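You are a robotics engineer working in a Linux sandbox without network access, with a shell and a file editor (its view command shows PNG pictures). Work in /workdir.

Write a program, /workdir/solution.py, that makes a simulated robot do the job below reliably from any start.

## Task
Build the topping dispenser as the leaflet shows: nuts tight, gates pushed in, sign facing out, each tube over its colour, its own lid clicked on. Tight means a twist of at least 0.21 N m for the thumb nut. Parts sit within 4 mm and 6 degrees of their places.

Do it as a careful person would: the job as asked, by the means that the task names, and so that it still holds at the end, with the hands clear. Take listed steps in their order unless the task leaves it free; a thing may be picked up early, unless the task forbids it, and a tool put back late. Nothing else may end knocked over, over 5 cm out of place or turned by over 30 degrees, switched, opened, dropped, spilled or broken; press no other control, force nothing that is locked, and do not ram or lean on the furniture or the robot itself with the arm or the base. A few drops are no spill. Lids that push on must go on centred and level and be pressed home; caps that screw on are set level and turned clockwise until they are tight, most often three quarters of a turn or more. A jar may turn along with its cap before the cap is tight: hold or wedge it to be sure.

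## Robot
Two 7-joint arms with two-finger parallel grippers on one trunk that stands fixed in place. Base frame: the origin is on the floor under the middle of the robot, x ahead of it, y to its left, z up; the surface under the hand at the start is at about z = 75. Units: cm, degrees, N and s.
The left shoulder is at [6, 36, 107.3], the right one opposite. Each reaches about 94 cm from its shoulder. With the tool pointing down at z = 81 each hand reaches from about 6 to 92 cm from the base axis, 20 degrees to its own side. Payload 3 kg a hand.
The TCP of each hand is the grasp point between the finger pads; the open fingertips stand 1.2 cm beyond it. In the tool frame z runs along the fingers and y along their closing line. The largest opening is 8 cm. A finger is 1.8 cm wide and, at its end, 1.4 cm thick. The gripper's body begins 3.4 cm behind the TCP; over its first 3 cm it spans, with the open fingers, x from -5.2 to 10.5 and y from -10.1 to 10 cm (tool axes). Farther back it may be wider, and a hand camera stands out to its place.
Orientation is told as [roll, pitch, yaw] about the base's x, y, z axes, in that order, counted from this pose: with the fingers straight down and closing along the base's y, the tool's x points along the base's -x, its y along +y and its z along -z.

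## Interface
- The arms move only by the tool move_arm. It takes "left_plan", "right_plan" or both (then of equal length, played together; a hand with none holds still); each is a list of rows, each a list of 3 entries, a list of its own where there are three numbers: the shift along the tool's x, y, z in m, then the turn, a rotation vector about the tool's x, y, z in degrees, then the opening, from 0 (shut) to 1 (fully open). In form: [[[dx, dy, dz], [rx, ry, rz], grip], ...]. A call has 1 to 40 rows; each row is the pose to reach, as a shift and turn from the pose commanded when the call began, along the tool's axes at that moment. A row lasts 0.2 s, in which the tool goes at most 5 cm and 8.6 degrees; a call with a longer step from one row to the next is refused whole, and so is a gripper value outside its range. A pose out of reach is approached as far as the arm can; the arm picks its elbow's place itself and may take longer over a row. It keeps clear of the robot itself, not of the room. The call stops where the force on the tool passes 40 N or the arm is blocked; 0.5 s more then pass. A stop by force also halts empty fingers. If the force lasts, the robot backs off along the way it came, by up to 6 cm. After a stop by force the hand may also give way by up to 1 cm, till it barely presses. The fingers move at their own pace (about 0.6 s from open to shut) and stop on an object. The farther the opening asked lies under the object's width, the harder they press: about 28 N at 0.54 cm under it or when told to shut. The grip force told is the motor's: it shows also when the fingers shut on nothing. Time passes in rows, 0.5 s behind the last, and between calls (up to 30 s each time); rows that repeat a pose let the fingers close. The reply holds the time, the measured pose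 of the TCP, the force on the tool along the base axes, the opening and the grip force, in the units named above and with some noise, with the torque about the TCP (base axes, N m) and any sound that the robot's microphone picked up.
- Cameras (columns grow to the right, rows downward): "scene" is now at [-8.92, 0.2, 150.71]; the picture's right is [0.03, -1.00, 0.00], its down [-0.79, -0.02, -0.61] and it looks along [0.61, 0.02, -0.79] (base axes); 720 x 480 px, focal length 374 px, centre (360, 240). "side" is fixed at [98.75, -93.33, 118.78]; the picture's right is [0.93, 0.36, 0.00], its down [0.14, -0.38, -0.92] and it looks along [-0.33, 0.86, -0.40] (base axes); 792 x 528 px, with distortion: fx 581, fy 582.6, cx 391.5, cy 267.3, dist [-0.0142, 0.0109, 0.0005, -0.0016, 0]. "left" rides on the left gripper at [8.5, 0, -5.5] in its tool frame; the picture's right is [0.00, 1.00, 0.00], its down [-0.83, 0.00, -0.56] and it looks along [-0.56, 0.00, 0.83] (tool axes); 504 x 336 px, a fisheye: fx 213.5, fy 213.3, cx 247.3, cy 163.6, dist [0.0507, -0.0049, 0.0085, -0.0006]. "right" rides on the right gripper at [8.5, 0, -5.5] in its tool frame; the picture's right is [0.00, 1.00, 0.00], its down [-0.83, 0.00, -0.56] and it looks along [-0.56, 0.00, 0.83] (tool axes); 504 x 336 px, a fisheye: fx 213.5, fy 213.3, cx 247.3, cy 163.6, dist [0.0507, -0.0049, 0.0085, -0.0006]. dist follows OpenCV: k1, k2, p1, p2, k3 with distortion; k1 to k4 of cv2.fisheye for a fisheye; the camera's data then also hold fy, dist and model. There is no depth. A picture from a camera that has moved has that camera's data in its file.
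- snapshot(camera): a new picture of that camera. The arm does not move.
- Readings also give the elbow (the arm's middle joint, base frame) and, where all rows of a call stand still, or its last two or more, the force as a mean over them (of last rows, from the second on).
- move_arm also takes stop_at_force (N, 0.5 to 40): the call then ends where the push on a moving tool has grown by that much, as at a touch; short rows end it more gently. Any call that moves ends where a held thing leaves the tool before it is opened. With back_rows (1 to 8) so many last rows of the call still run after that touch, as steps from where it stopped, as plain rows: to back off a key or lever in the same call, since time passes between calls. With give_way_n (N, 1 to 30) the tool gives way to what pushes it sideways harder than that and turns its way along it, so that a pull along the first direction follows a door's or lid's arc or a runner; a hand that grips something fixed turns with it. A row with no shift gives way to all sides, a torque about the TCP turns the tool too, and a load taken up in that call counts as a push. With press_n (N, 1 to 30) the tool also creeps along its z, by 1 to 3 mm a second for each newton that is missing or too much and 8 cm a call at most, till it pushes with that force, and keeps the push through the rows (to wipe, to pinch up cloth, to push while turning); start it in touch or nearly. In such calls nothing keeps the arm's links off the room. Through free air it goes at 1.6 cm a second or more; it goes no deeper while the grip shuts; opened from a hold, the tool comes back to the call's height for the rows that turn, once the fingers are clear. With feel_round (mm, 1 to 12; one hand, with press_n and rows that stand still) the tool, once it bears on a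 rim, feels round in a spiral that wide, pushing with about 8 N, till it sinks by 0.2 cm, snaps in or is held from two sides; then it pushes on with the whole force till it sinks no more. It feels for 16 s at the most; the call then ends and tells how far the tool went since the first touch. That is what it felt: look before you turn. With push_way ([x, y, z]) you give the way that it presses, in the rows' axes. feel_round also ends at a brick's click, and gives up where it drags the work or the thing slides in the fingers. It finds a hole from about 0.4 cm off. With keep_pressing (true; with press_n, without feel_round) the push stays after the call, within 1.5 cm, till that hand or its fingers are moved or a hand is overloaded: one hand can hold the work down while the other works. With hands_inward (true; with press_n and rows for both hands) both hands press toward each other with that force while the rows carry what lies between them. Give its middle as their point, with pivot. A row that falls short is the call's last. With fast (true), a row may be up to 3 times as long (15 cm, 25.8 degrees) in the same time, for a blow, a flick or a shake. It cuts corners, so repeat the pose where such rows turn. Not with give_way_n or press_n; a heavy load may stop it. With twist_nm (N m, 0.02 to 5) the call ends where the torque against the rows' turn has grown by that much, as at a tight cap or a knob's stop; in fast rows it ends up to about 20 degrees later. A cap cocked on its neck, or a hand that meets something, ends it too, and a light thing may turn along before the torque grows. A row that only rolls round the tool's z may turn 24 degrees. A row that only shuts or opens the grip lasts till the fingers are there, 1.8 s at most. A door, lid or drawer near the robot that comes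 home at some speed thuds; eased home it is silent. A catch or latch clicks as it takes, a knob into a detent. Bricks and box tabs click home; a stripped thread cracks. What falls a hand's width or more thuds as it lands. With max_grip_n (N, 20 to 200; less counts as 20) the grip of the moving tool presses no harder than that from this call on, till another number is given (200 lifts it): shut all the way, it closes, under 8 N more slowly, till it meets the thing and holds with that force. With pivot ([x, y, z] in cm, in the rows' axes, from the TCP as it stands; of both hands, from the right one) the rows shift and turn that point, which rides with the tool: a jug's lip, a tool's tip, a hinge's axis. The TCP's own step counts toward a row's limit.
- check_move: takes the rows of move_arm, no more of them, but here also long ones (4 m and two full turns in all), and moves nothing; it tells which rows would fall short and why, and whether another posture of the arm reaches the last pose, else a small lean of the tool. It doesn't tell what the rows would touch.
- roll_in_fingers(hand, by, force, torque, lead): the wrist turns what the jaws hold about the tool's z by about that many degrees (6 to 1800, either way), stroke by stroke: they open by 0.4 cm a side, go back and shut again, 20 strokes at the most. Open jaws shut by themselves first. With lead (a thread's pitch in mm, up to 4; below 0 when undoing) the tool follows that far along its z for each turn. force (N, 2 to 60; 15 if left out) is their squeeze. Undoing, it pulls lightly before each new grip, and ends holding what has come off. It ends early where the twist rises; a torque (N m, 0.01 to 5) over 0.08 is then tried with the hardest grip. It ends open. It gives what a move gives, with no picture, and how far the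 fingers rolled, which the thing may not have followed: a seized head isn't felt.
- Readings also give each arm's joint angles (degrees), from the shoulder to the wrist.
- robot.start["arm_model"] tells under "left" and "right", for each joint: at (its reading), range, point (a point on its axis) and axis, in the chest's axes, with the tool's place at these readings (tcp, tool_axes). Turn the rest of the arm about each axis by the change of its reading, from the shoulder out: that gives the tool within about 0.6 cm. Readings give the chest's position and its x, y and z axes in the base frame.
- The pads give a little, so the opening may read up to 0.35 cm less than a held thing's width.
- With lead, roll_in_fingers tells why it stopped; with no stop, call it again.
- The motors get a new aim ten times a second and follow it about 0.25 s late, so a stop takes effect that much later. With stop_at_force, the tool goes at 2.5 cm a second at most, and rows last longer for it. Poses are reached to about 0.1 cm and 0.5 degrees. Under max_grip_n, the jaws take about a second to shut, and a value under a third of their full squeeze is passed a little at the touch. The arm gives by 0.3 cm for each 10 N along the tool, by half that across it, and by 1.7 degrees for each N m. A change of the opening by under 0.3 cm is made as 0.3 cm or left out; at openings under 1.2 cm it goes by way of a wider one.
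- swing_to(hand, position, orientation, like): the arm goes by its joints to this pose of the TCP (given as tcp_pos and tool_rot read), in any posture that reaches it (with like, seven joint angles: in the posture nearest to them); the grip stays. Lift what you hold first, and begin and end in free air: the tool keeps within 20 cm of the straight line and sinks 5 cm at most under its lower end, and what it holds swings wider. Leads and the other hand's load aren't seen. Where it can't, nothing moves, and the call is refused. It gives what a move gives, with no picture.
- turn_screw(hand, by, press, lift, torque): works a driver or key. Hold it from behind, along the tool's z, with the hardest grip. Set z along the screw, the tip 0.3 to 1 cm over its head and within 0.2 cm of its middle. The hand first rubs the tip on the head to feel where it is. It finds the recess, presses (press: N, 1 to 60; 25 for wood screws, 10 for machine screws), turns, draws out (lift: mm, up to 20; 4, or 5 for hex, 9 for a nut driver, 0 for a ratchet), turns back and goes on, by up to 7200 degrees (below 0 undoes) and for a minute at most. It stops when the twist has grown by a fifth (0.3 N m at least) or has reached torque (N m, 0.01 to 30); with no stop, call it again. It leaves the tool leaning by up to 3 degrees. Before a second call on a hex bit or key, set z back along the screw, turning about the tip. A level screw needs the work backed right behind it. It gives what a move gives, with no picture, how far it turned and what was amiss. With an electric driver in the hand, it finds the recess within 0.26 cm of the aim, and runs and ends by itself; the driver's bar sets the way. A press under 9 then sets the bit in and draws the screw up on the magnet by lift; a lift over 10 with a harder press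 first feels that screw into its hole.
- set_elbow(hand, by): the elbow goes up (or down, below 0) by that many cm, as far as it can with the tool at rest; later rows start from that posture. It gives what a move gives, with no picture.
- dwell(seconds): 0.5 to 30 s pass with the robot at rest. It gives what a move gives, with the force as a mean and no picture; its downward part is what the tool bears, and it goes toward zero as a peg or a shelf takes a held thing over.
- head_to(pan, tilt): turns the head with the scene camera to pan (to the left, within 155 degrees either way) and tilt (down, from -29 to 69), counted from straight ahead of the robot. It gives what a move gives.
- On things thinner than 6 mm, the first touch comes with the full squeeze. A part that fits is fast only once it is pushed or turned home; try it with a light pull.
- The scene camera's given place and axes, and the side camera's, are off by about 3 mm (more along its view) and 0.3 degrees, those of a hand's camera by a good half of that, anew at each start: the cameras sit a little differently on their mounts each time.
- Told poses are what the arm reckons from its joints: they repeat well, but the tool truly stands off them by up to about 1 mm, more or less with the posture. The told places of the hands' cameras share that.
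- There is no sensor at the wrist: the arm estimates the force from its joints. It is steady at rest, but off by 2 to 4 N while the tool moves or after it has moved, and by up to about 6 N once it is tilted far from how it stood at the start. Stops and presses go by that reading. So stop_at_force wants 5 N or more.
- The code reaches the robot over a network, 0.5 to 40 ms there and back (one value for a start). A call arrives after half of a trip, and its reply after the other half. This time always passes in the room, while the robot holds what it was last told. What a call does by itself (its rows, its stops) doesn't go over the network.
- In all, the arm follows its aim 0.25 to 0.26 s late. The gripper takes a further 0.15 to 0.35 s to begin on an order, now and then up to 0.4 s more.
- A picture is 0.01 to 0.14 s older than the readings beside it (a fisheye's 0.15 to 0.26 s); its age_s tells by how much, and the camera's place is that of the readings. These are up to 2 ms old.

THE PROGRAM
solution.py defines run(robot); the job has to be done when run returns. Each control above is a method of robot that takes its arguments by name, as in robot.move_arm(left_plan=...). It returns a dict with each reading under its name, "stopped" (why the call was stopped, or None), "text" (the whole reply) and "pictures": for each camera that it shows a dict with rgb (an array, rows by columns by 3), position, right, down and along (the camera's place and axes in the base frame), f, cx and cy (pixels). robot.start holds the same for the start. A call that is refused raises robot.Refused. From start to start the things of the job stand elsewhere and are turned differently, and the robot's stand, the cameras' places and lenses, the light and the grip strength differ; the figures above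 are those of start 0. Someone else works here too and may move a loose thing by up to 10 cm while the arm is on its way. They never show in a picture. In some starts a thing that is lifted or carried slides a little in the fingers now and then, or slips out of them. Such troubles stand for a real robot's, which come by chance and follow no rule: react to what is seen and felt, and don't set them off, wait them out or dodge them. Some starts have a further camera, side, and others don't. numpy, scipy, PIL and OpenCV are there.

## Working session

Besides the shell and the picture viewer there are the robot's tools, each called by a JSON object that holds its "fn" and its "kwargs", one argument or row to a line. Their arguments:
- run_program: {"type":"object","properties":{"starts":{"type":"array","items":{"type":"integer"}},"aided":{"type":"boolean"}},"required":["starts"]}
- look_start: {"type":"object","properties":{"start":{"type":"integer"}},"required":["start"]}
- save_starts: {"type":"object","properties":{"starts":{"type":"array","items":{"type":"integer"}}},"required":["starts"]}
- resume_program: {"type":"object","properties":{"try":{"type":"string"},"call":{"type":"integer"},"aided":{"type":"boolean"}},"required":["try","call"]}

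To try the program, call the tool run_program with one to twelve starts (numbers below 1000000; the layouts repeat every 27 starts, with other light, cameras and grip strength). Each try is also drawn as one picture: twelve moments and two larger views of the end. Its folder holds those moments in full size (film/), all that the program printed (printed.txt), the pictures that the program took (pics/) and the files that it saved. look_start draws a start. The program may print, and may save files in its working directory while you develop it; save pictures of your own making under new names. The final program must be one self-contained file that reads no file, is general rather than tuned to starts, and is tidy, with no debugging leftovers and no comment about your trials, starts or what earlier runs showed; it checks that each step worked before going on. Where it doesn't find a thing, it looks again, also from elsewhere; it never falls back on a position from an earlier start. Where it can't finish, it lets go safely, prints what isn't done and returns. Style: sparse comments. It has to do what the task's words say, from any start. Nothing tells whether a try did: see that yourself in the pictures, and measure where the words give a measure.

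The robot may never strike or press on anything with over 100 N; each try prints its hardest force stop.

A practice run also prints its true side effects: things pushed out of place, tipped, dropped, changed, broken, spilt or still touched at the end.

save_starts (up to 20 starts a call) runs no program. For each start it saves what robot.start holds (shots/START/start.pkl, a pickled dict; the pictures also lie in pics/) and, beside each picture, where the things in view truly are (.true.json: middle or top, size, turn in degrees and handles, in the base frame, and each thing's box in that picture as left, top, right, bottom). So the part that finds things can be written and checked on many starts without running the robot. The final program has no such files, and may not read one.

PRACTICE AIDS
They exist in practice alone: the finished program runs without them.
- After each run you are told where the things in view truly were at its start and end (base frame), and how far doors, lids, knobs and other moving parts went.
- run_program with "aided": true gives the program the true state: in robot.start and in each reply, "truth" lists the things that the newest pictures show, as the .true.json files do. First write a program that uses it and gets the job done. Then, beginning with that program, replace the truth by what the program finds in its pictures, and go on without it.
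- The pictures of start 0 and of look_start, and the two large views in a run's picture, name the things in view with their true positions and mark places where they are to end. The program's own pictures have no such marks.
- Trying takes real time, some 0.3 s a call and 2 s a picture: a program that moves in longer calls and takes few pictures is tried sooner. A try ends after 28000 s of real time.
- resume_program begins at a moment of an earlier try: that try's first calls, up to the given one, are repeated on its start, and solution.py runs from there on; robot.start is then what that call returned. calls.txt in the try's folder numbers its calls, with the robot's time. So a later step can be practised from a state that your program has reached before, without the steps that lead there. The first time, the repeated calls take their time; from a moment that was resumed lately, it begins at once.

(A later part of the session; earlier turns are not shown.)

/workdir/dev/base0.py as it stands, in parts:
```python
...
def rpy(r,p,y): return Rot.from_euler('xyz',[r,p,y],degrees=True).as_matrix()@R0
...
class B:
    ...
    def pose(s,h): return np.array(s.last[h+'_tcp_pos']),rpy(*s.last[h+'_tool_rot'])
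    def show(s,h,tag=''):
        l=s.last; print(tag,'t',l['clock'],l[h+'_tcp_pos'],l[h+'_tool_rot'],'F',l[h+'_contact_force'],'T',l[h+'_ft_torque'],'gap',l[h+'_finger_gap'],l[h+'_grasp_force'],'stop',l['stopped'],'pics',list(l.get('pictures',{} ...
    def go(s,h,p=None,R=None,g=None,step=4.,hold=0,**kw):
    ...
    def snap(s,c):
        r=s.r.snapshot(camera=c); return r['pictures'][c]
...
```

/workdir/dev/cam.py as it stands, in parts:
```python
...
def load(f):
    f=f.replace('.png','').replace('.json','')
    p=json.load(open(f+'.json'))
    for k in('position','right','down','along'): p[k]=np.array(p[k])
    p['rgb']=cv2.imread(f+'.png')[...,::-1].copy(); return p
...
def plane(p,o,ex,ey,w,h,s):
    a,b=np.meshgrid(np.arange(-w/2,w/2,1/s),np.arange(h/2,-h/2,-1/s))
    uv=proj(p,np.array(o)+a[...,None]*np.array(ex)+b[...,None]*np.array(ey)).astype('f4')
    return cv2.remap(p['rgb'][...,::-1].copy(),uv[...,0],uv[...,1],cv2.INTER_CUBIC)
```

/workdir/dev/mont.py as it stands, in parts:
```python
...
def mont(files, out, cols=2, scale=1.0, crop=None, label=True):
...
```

View /workdir/view/a.png

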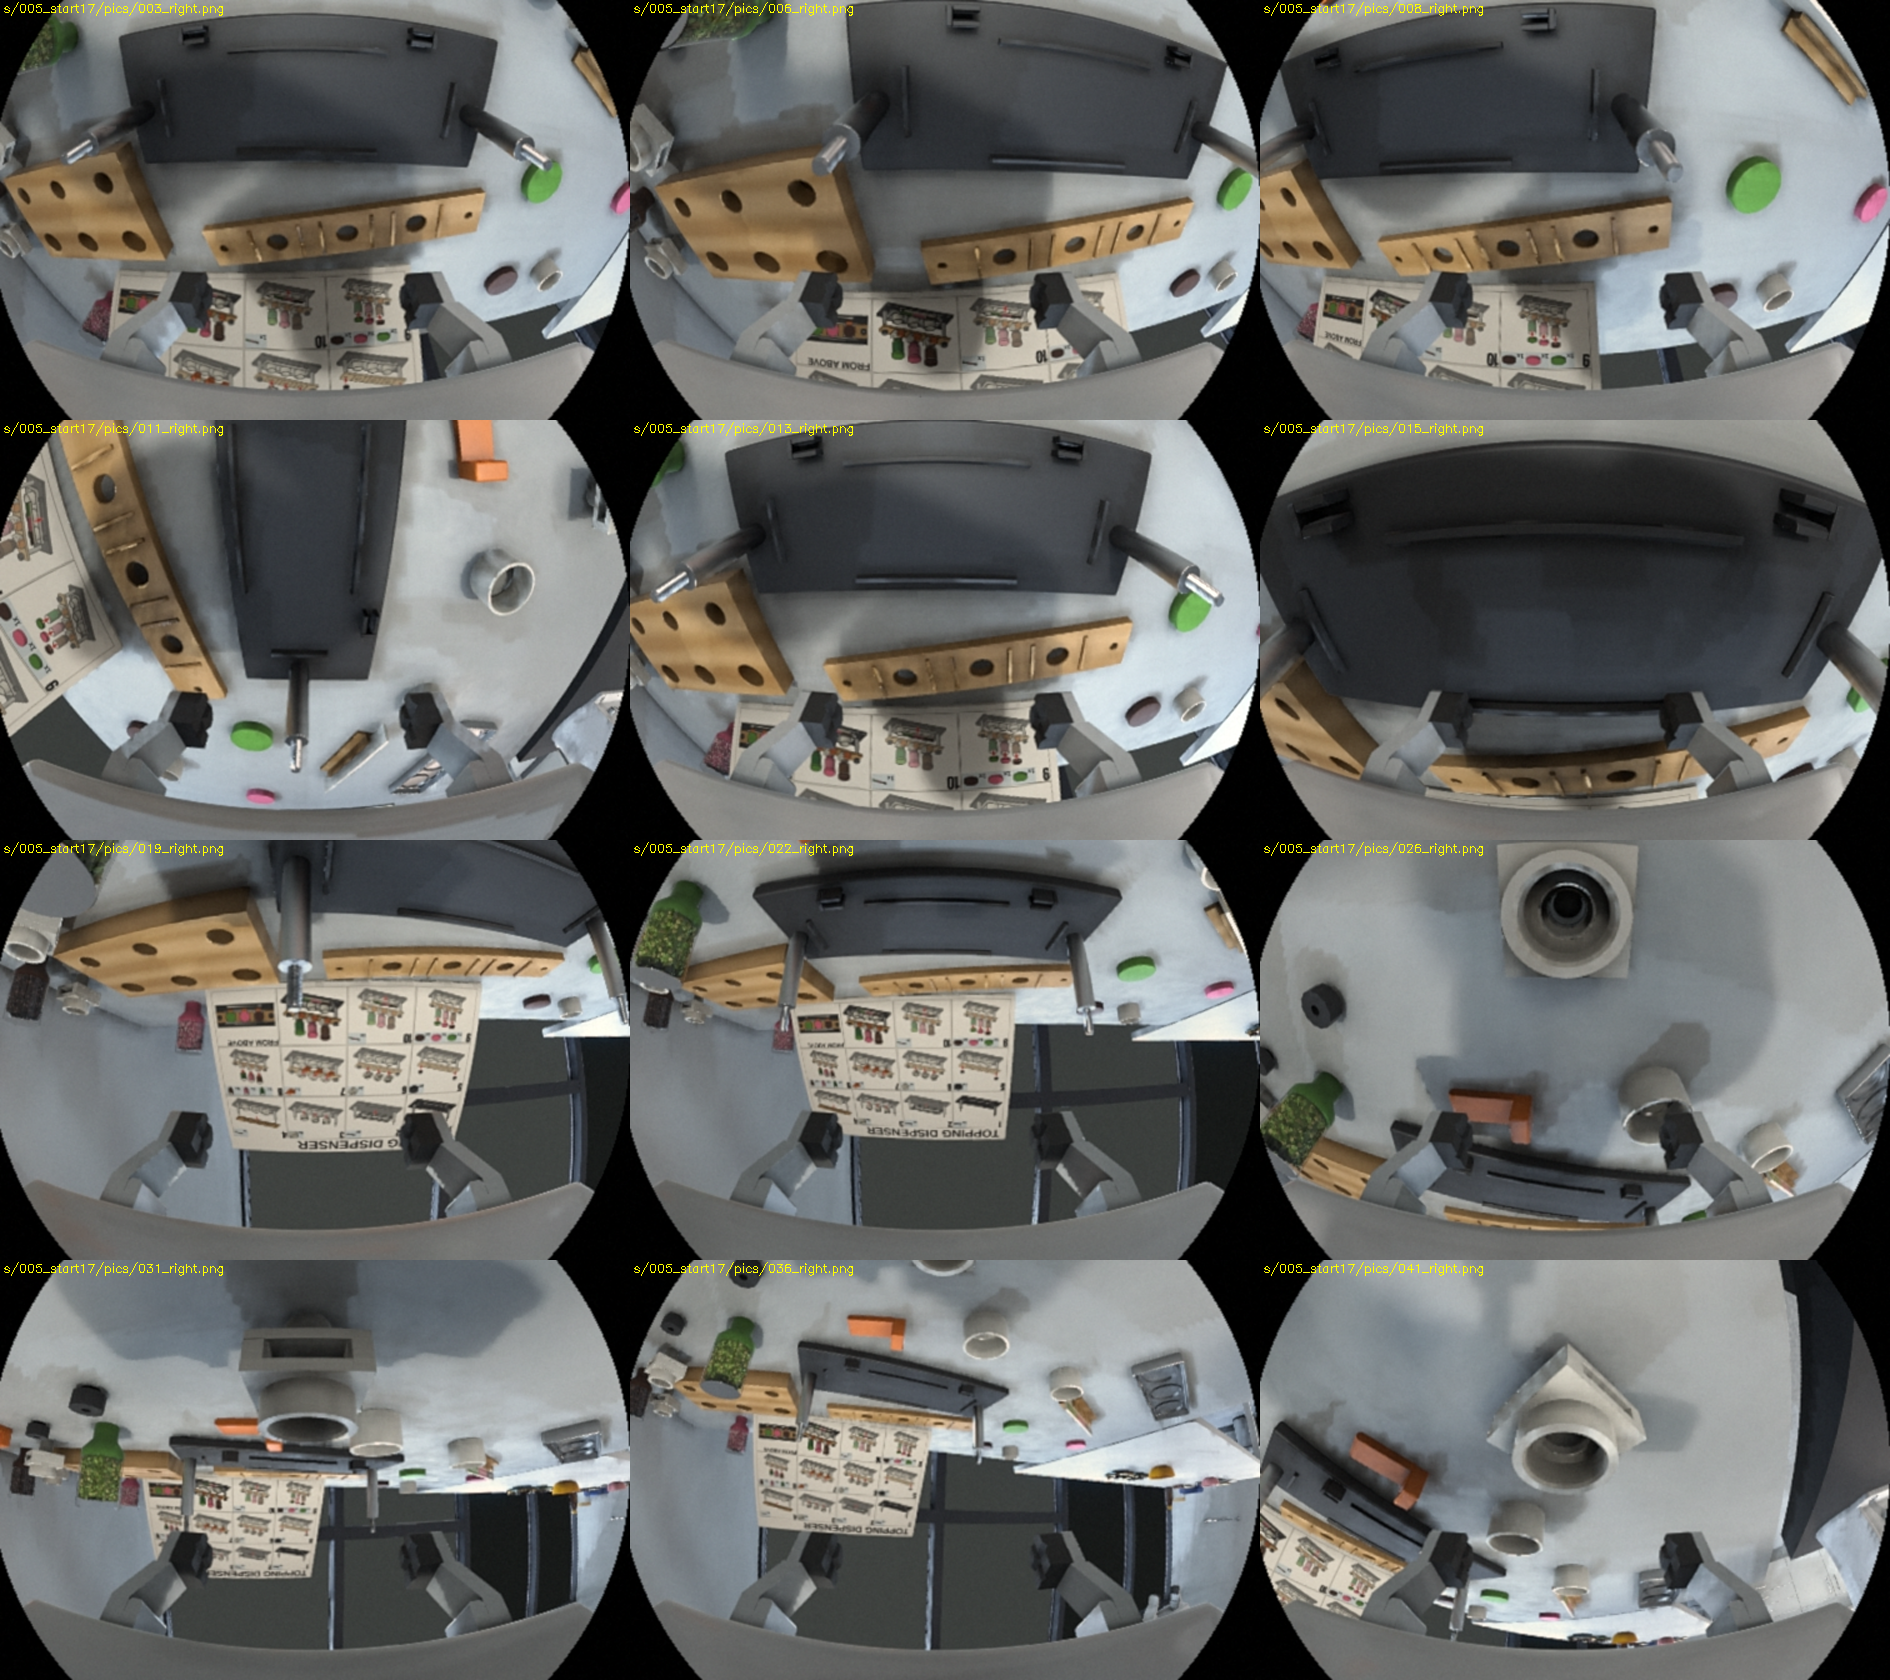

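View /workdir/view/b.png

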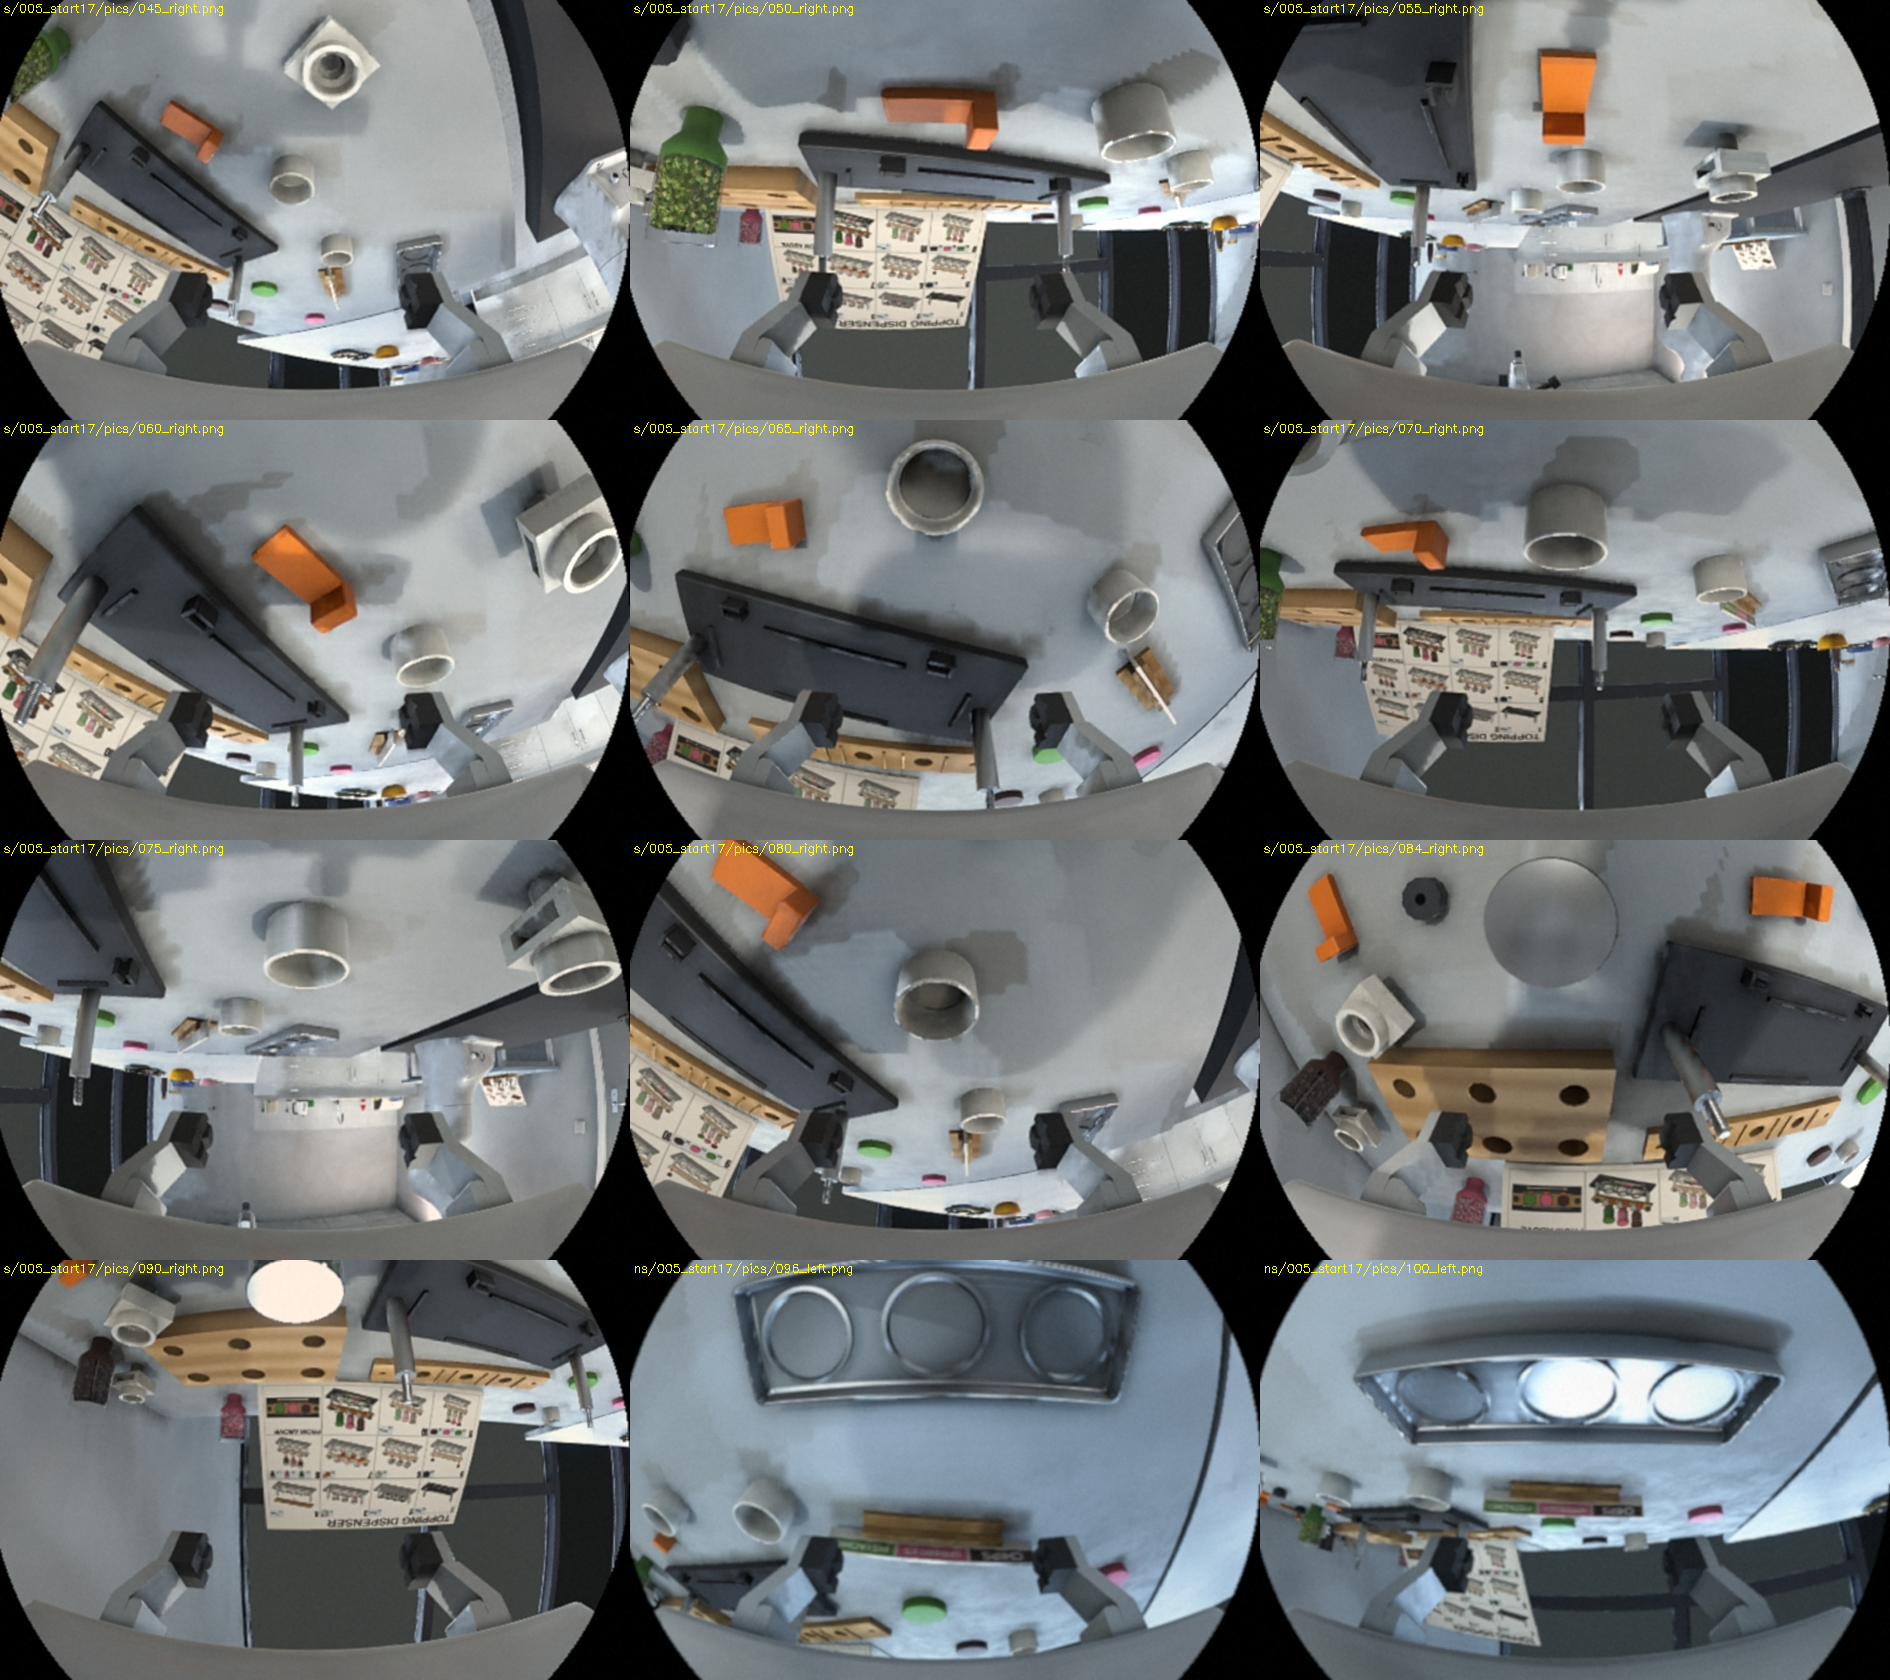

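View /workdir/view/c.png

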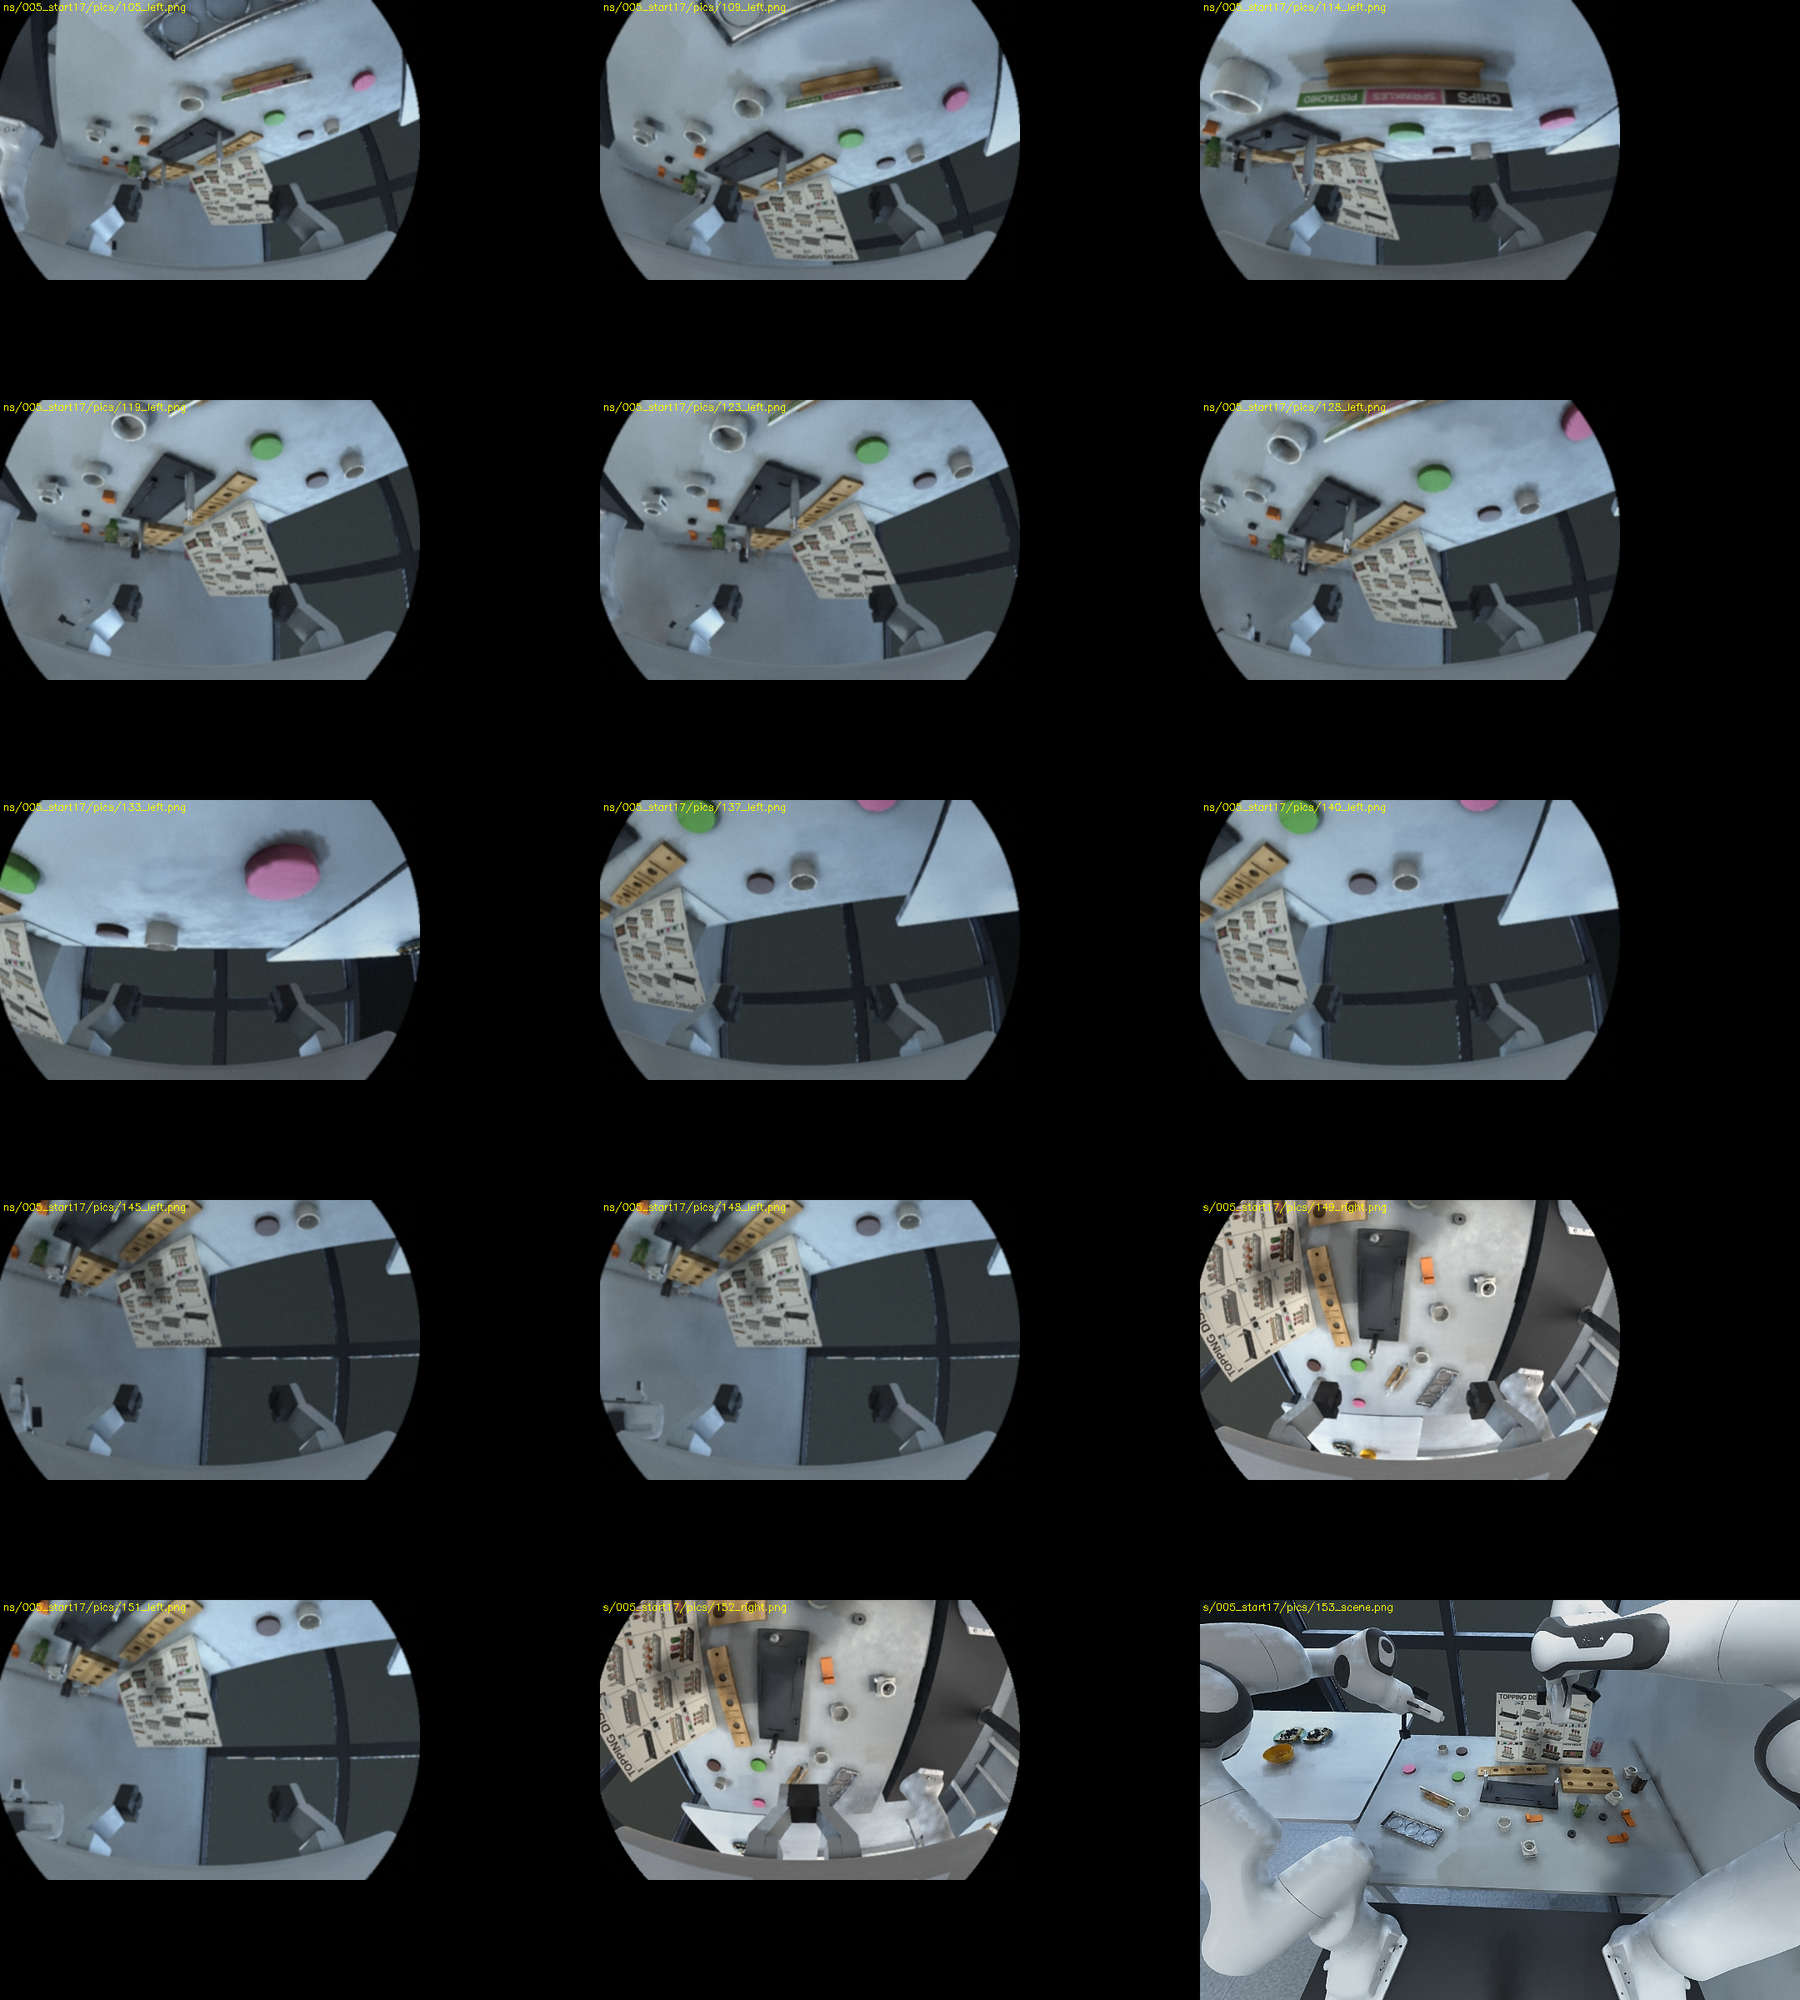

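```bash
cd /workdir && cat >> dev/cam.py <<'E'
from scipy.spatial.transform import Rotation as Rot
def Rz(a): return Rot.from_euler('z',a,degrees=True).as_matrix()
def gridview(p,org,yaw,axis,at,a0,a1,b0,b1,s,gain=1.0,tick=1,R=None):
    """rectified view on a plane of a part frame; axis = the plane's normal"""
    R=Rz(yaw) if R is None else R; i,j={'z':(0,1),'y':(0,2),'x':(1,2)}[axis]; k=3-i-j
    o=np.array(org)+R[:,k]*at+R[:,i]*(a0+a1)/2+R[:,j]*(b0+b1)/2
    im=plane(p,o,R[:,i],R[:,j],a1-a0,b1-b0,s); im=np.clip(im*float(gain),0,255).astype('u1')
    for a in np.arange(np.ceil(a0/tick)*tick,a1,tick):
        for b in np.arange(np.ceil(b0/tick)*tick,b1,tick):
            cv2.circle(im,(int(round((a-a0)*s)),int(round((b1-b)*s))),1,(0,255,255),-1)
        cv2.putText(im,'%g'%a,(int((a-a0)*s)-4,10),0,0.35,(0,255,255))
    for b in np.arange(np.ceil(b0/tick)*tick,b1,tick): cv2.putText(im,'%g'%b,(0,int((b1-b)*s)+3),0,0.35,(0,255,255))
    return im
E
python3 - <<'E'
import sys; sys.path.insert(0,'dev')
from cam import *; from mont import mont
L=lambda n,c='right':load(f'runs/005_start17/pics/{n}_{c}')
S=[61.7,-4.7,75]
a=gridview(L('013'),S,-95,'z',1.5,-17,17,-7,7,36,2.2)
b=gridview(L('015'),S,-95,'z',2.3,4,10,-7,-2,80,3.5)
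c=gridview(L('019'),S,-95,'y',0,11,16,0,13,40,1.3)
d=gridview(L('060'),S,-95,'y',-5.6,4,10,-1,4,80,3)
M=np.zeros((504+520,1224,3),'u1'); M[:504]=a; M[504:904,:480]=b; M[504:,480:680]=c; M[504:904,700:1180]=d
cv2.imwrite('view/a.png',M)
E
```

```text
(no output)
```

View /workdir/view/a.png

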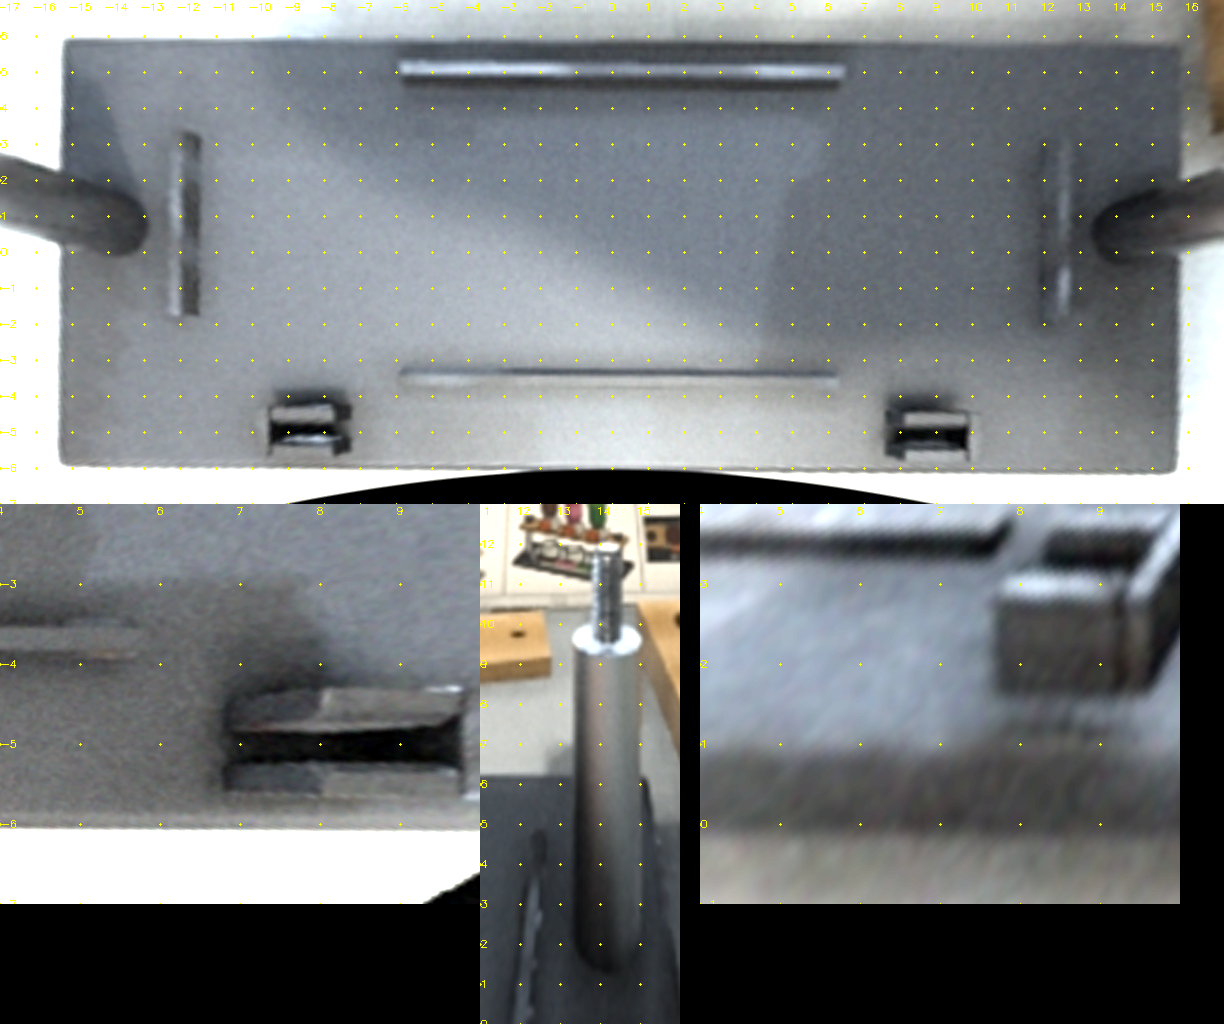

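```bash
cd /workdir && python3 - <<'E'
import sys; sys.path.insert(0,'dev')
from cam import *; from mont import mont
L=lambda n,c='right':load(f'runs/005_start17/pics/{n}_{c}')
V=[34.5,-7.5,75];G=[49.5,-10.3,75];C=[45.5,1.1,75];T=[51.9,-26.9,75]
s=40
ims=[gridview(L('026'),V,102,'z',5.5,-4,4,-4,4,s,1.3),
gridview(L('031'),V,102,'y',2.5,-4,4,-1,7,s,1.3),
gridview(L('055'),V,102+70,'y',0,-4,4,-1,7,s,1.1),
gridview(L('075'),V,102+20,'y',0,-4,4,-1,7,s,1.1),
gridview(L('084'),G,-171,'z',0.7,-4,4,-4,4,s,1.1),
gridview(L('050'),G,-171,'x',1.4,-4,4,-2,6,s,1.1),
gridview(L('055'),G,-171,'y',3.2,-4,4,-1,7,s,1.1),
gridview(L('065'),C,0,'z',3.2,-4,4,-4,4,s,1.1),
gridview(L('050'),T,35,'y',0,-5,5,0,10,32,1.3),
gridview(L('026'),T,40,'y',0,-5,5,0,10,32,1.3),
gridview(L('084'),[51.9,-35.5,75],0,'z',1.3,-4,4,-4,4,s,1.8),
gridview(L('133','left'),[76,47,75],0,'z',1.3,-4,4,-4,4,s,1.2),
]
mont(ims,'view/a.png',4)
a=gridview(L('008'),[76.5,-1.7,75],-85,'z',1.2,-17,17,-4,4,36,1.2)
b=gridview(L('096','left'),[42.8,35.3,75],69,'z',1.7,-17,17,-5,5,36,1.2)
c=gridview(L('114','left'),[58.3,28.9,75],-117,'y',-0.2,-17,17,-2,5,36,1.2)
cv2.imwrite('view/b.png',np.vstack([a,b,c]))
E
```

```text
(no output)
```

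View /workdir/view/a.png

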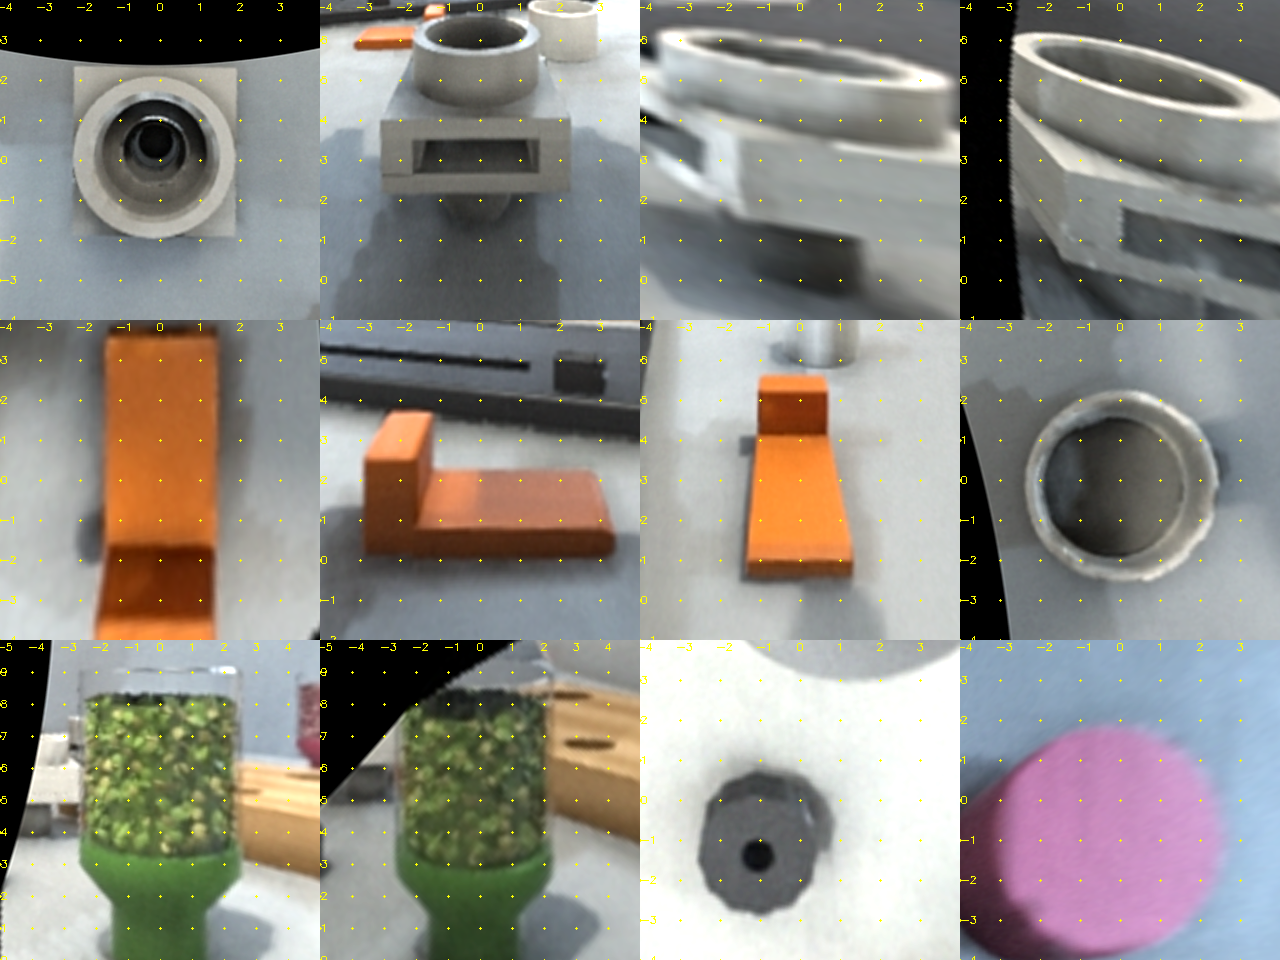

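View /workdir/view/b.png

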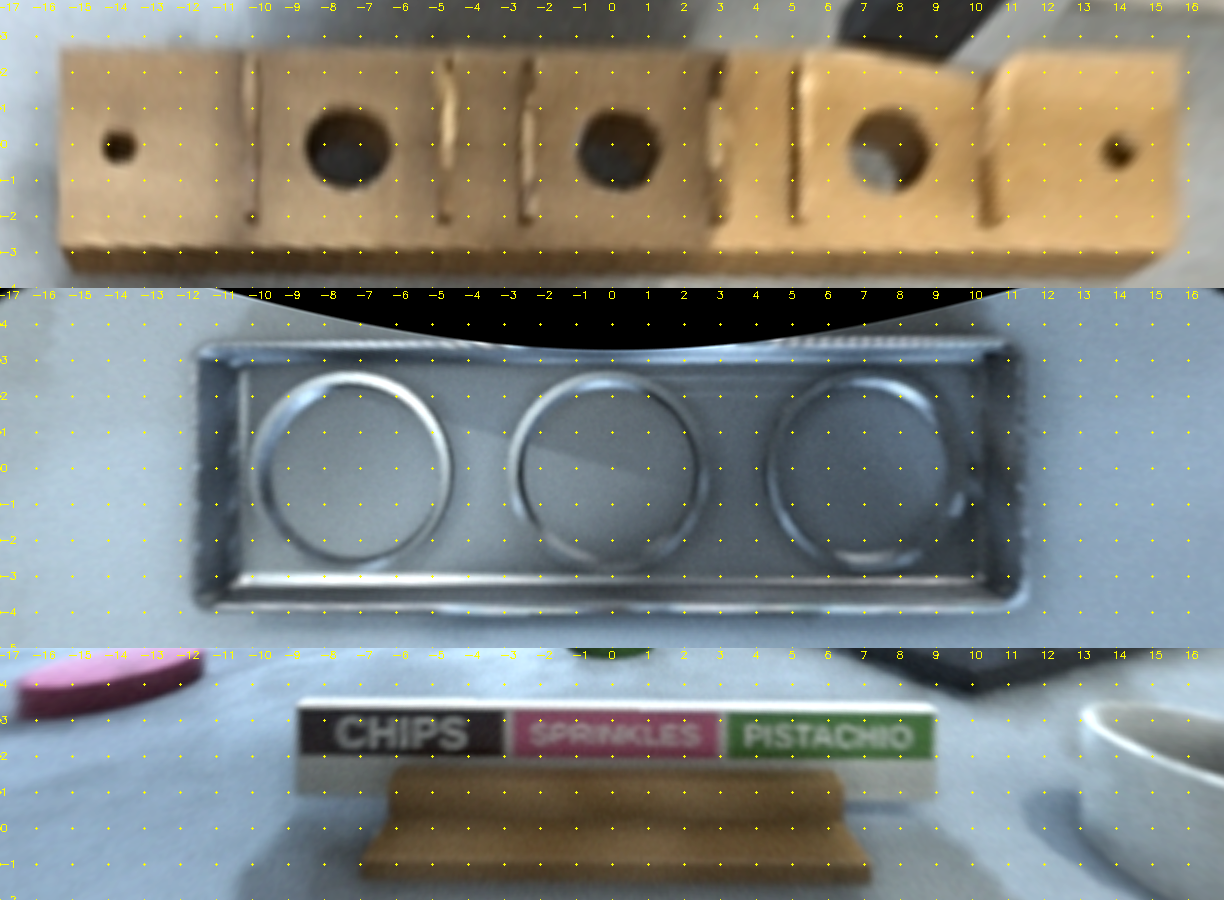

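```bash
cd /workdir
cat >> dev/base0.py <<'E'
def both(b,pl,Rl,pr,Rr,gl=None,gr=None,step=4.,hold=2,**kw):
    dd=[]
    for h,p,R,g in(('left',pl,Rl,gl),('right',pr,Rr,gr)):
        p0,Ra=b.pose(h); p=p0 if p is None else np.array(p); R=Ra if R is None else R
        if g is not None:b.g[h]=g
        dd.append((Ra.T@(p-p0),Rot.from_matrix(Ra.T@R).as_rotvec(degrees=True),b.g[h]))
    n=max(1,max(int(np.ceil(max(np.linalg.norm(d)/step,np.linalg.norm(w)/8))) for d,w,g in dd))
    rows=[[[(d*min(k,n)/n/100).tolist(),(w*min(k,n)/n).tolist(),g] for k in range(1,n+1+hold)] for d,w,g in dd]
    b.last=b.r.move_arm(left_plan=rows[0],right_plan=rows[1],**kw); b.show('left','L'); b.show('right','R'); extra(b.last)
def extra(r):
    t=[l for l in r['text'].split('\n') if not l.startswith(('left_','right_','chest','head','clock','left joints','right joints'))]
    if t: print('   >>',t)
E
cat dev/base0.py > solution.py; cat >> solution.py <<'E'
def run(robot):
    b=B(robot)
    T={t['name']:t for t in robot.start['truth']}
    st=T['dispenser stand']; S=lambda x,y,z:np.array(st['centre'][:2]+[75])+Rz(st['yaw'])@[x,y,z]
    h='right'; R=rpy(0,0,st['yaw'])
    b.go(h,S(-14,.6,16),R); b.go(h,S(-14,.6,8.9),R,hold=2,step=2)
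    b.go(h,g=0,hold=4); b.snap(h)
    r=robot.dwell(seconds=1); b.last=r; b.show(h)
    b.go(h,S(-14,.6,9.4),R,hold=5,step=.3)
    b.go(h,S(-22,.6,9.4),R,hold=0,step=.6)
    b.go(h,S(-22,.6,8.9),R,hold=5,step=.3); b.go(h,g=1,hold=2); b.up(h,100)
    sg=T['topping sign']; G=lambda x,y,z:np.array(sg['centre'])+Rz(sg['yaw'])@[x,y,z]
    R=rpy(0,0,sg['yaw']-90)
    both(b,G(16,0,14),R,G(-16,0,14),R)
    both(b,G(15.2,0,1.2),R,G(-15.2,0,1.2),R,step=2)
    b.snap('left')
    for x in (14.7,14.5,14.4,14.3,14.2):
        both(b,G(x,0,1.2),R,G(-x,0,1.2),R,step=.3,hold=4)
        if np.linalg.norm(b.last['left_contact_force'])>7: break
    b.snap('left');b.snap('right')
    up=np.array([0,0,4.])
    both(b,b.pose('left')[0]+up,None,b.pose('right')[0]+up,None,step=.5)
    b.snap('left');b.snap('right');b.snap('side')
    up=np.array([3,3,4.])
    both(b,b.pose('left')[0]+up,None,b.pose('right')[0]+up,None,step=.5,press_n=8,hands_inward=True,pivot=[0,14.4,0])
    b.snap('left');b.snap('right');b.snap('side')
    print('.'*3000)
E
```

```text
(no output)
```

{"fn": "run_program", "kwargs": {
  "starts": [5],
  "aided": true
}}

```text
start 5: the program ran to its end; ended at 39 s after 28 calls; force stops 0; side effects: td sign is still touched; picture: runs/006_start5/film.png
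truly, at the start (base frame, cm): dispenser stand middle [84.1, -10.3, 80.9], turned -9.0 degrees; crumb tray middle [77.3, -33.6, 75.8], turned -61.0 degrees; dispenser bridge middle [49.3, 3.8, 75.8], turned 87.0 degrees; topping sign middle [61.6, -29.2, 76.9], turned 110.0 degrees; topping cup middle [34.2, -35.7, 76.6], turned 26.0 degrees; valve body middle [70.9, 9.4, 77.7], turned -178.0 degrees; slide gate middle [63.1, 15.9, 76.3], turned -81.0 degrees; chocolate chip tube middle [72.6, 29.6, 79.6], turned 26.0 degrees; topping cup middle [55.8, -43.9, 76.6], turned 150.0 degrees; valve body middle [71.2, 41.8, 77.7], turned 8.0 degrees; slide gate middle [80.7, 32.4, 76.3], turned -6.0 degrees; sprinkle tube middle [50.0, 26.2, 80.3], turned 90.0 degrees; topping cup middle [61.9, 6.7, 76.6], turned -176.0 degrees; valve body middle [40.8, 34.5, 77.7], turned -163.0 degrees; slide gate middle [46.3, 51.6, 76.3], turned 82.0 degrees; pistachio tube middle [62.3, 55.0, 77.5], turned 167.0 degrees
truly, at the end (base frame, cm): dispenser stand middle [79.1, -9.2, 80.9], turned -8.0 degrees; crumb tray middle [77.3, -33.6, 75.8], turned -61.0 degrees; dispenser bridge middle [49.3, 3.8, 75.8], turned 87.0 degrees; topping sign middle [64.7, -26.2, 85.0], turned 110.0 degrees; topping cup middle [34.2, -35.7, 76.6], turned 26.0 degrees; valve body middle [70.9, 9.4, 77.7], turned -178.0 degrees; slide gate middle [63.1, 15.9, 76.3], turned -81.0 degrees; chocolate chip tube middle [72.6, 29.6, 79.6], turned 26.0 degrees; topping cup middle [55.8, -43.9, 76.6], turned 150.0 degrees; valve body middle [71.2, 41.8, 77.7], turned 8.0 degrees; slide gate middle [80.7, 32.4, 76.3], turned -6.0 degrees; sprinkle tube middle [50.0, 26.2, 80.3], turned 90.0 degrees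; topping cup middle [61.9, 6.7, 76.6], turned -176.0 degrees; valve body middle [40.8, 34.5, 77.7], turned -163.0 degrees; slide gate middle [46.3, 51.6, 76.3], turned 82.0 degrees; pistachio tube middle [62.3, 55.0, 77.5], turned 167.0 degrees
..........................................................................................................................................................................................................................................................................................................................................................................................................................................................................................................................................................................................................................................................................................................................................................................................................................................................................................................................................................................................................................................................................................................................................................................................................................................................................................................................................................................................................................................................................................................................................................................................................................................................................................................................................................................................................................................................................................................................................................................................................................................................................................................................................................................................................................................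.........................................................................................................................................................................................................................................................................................................................................................
```

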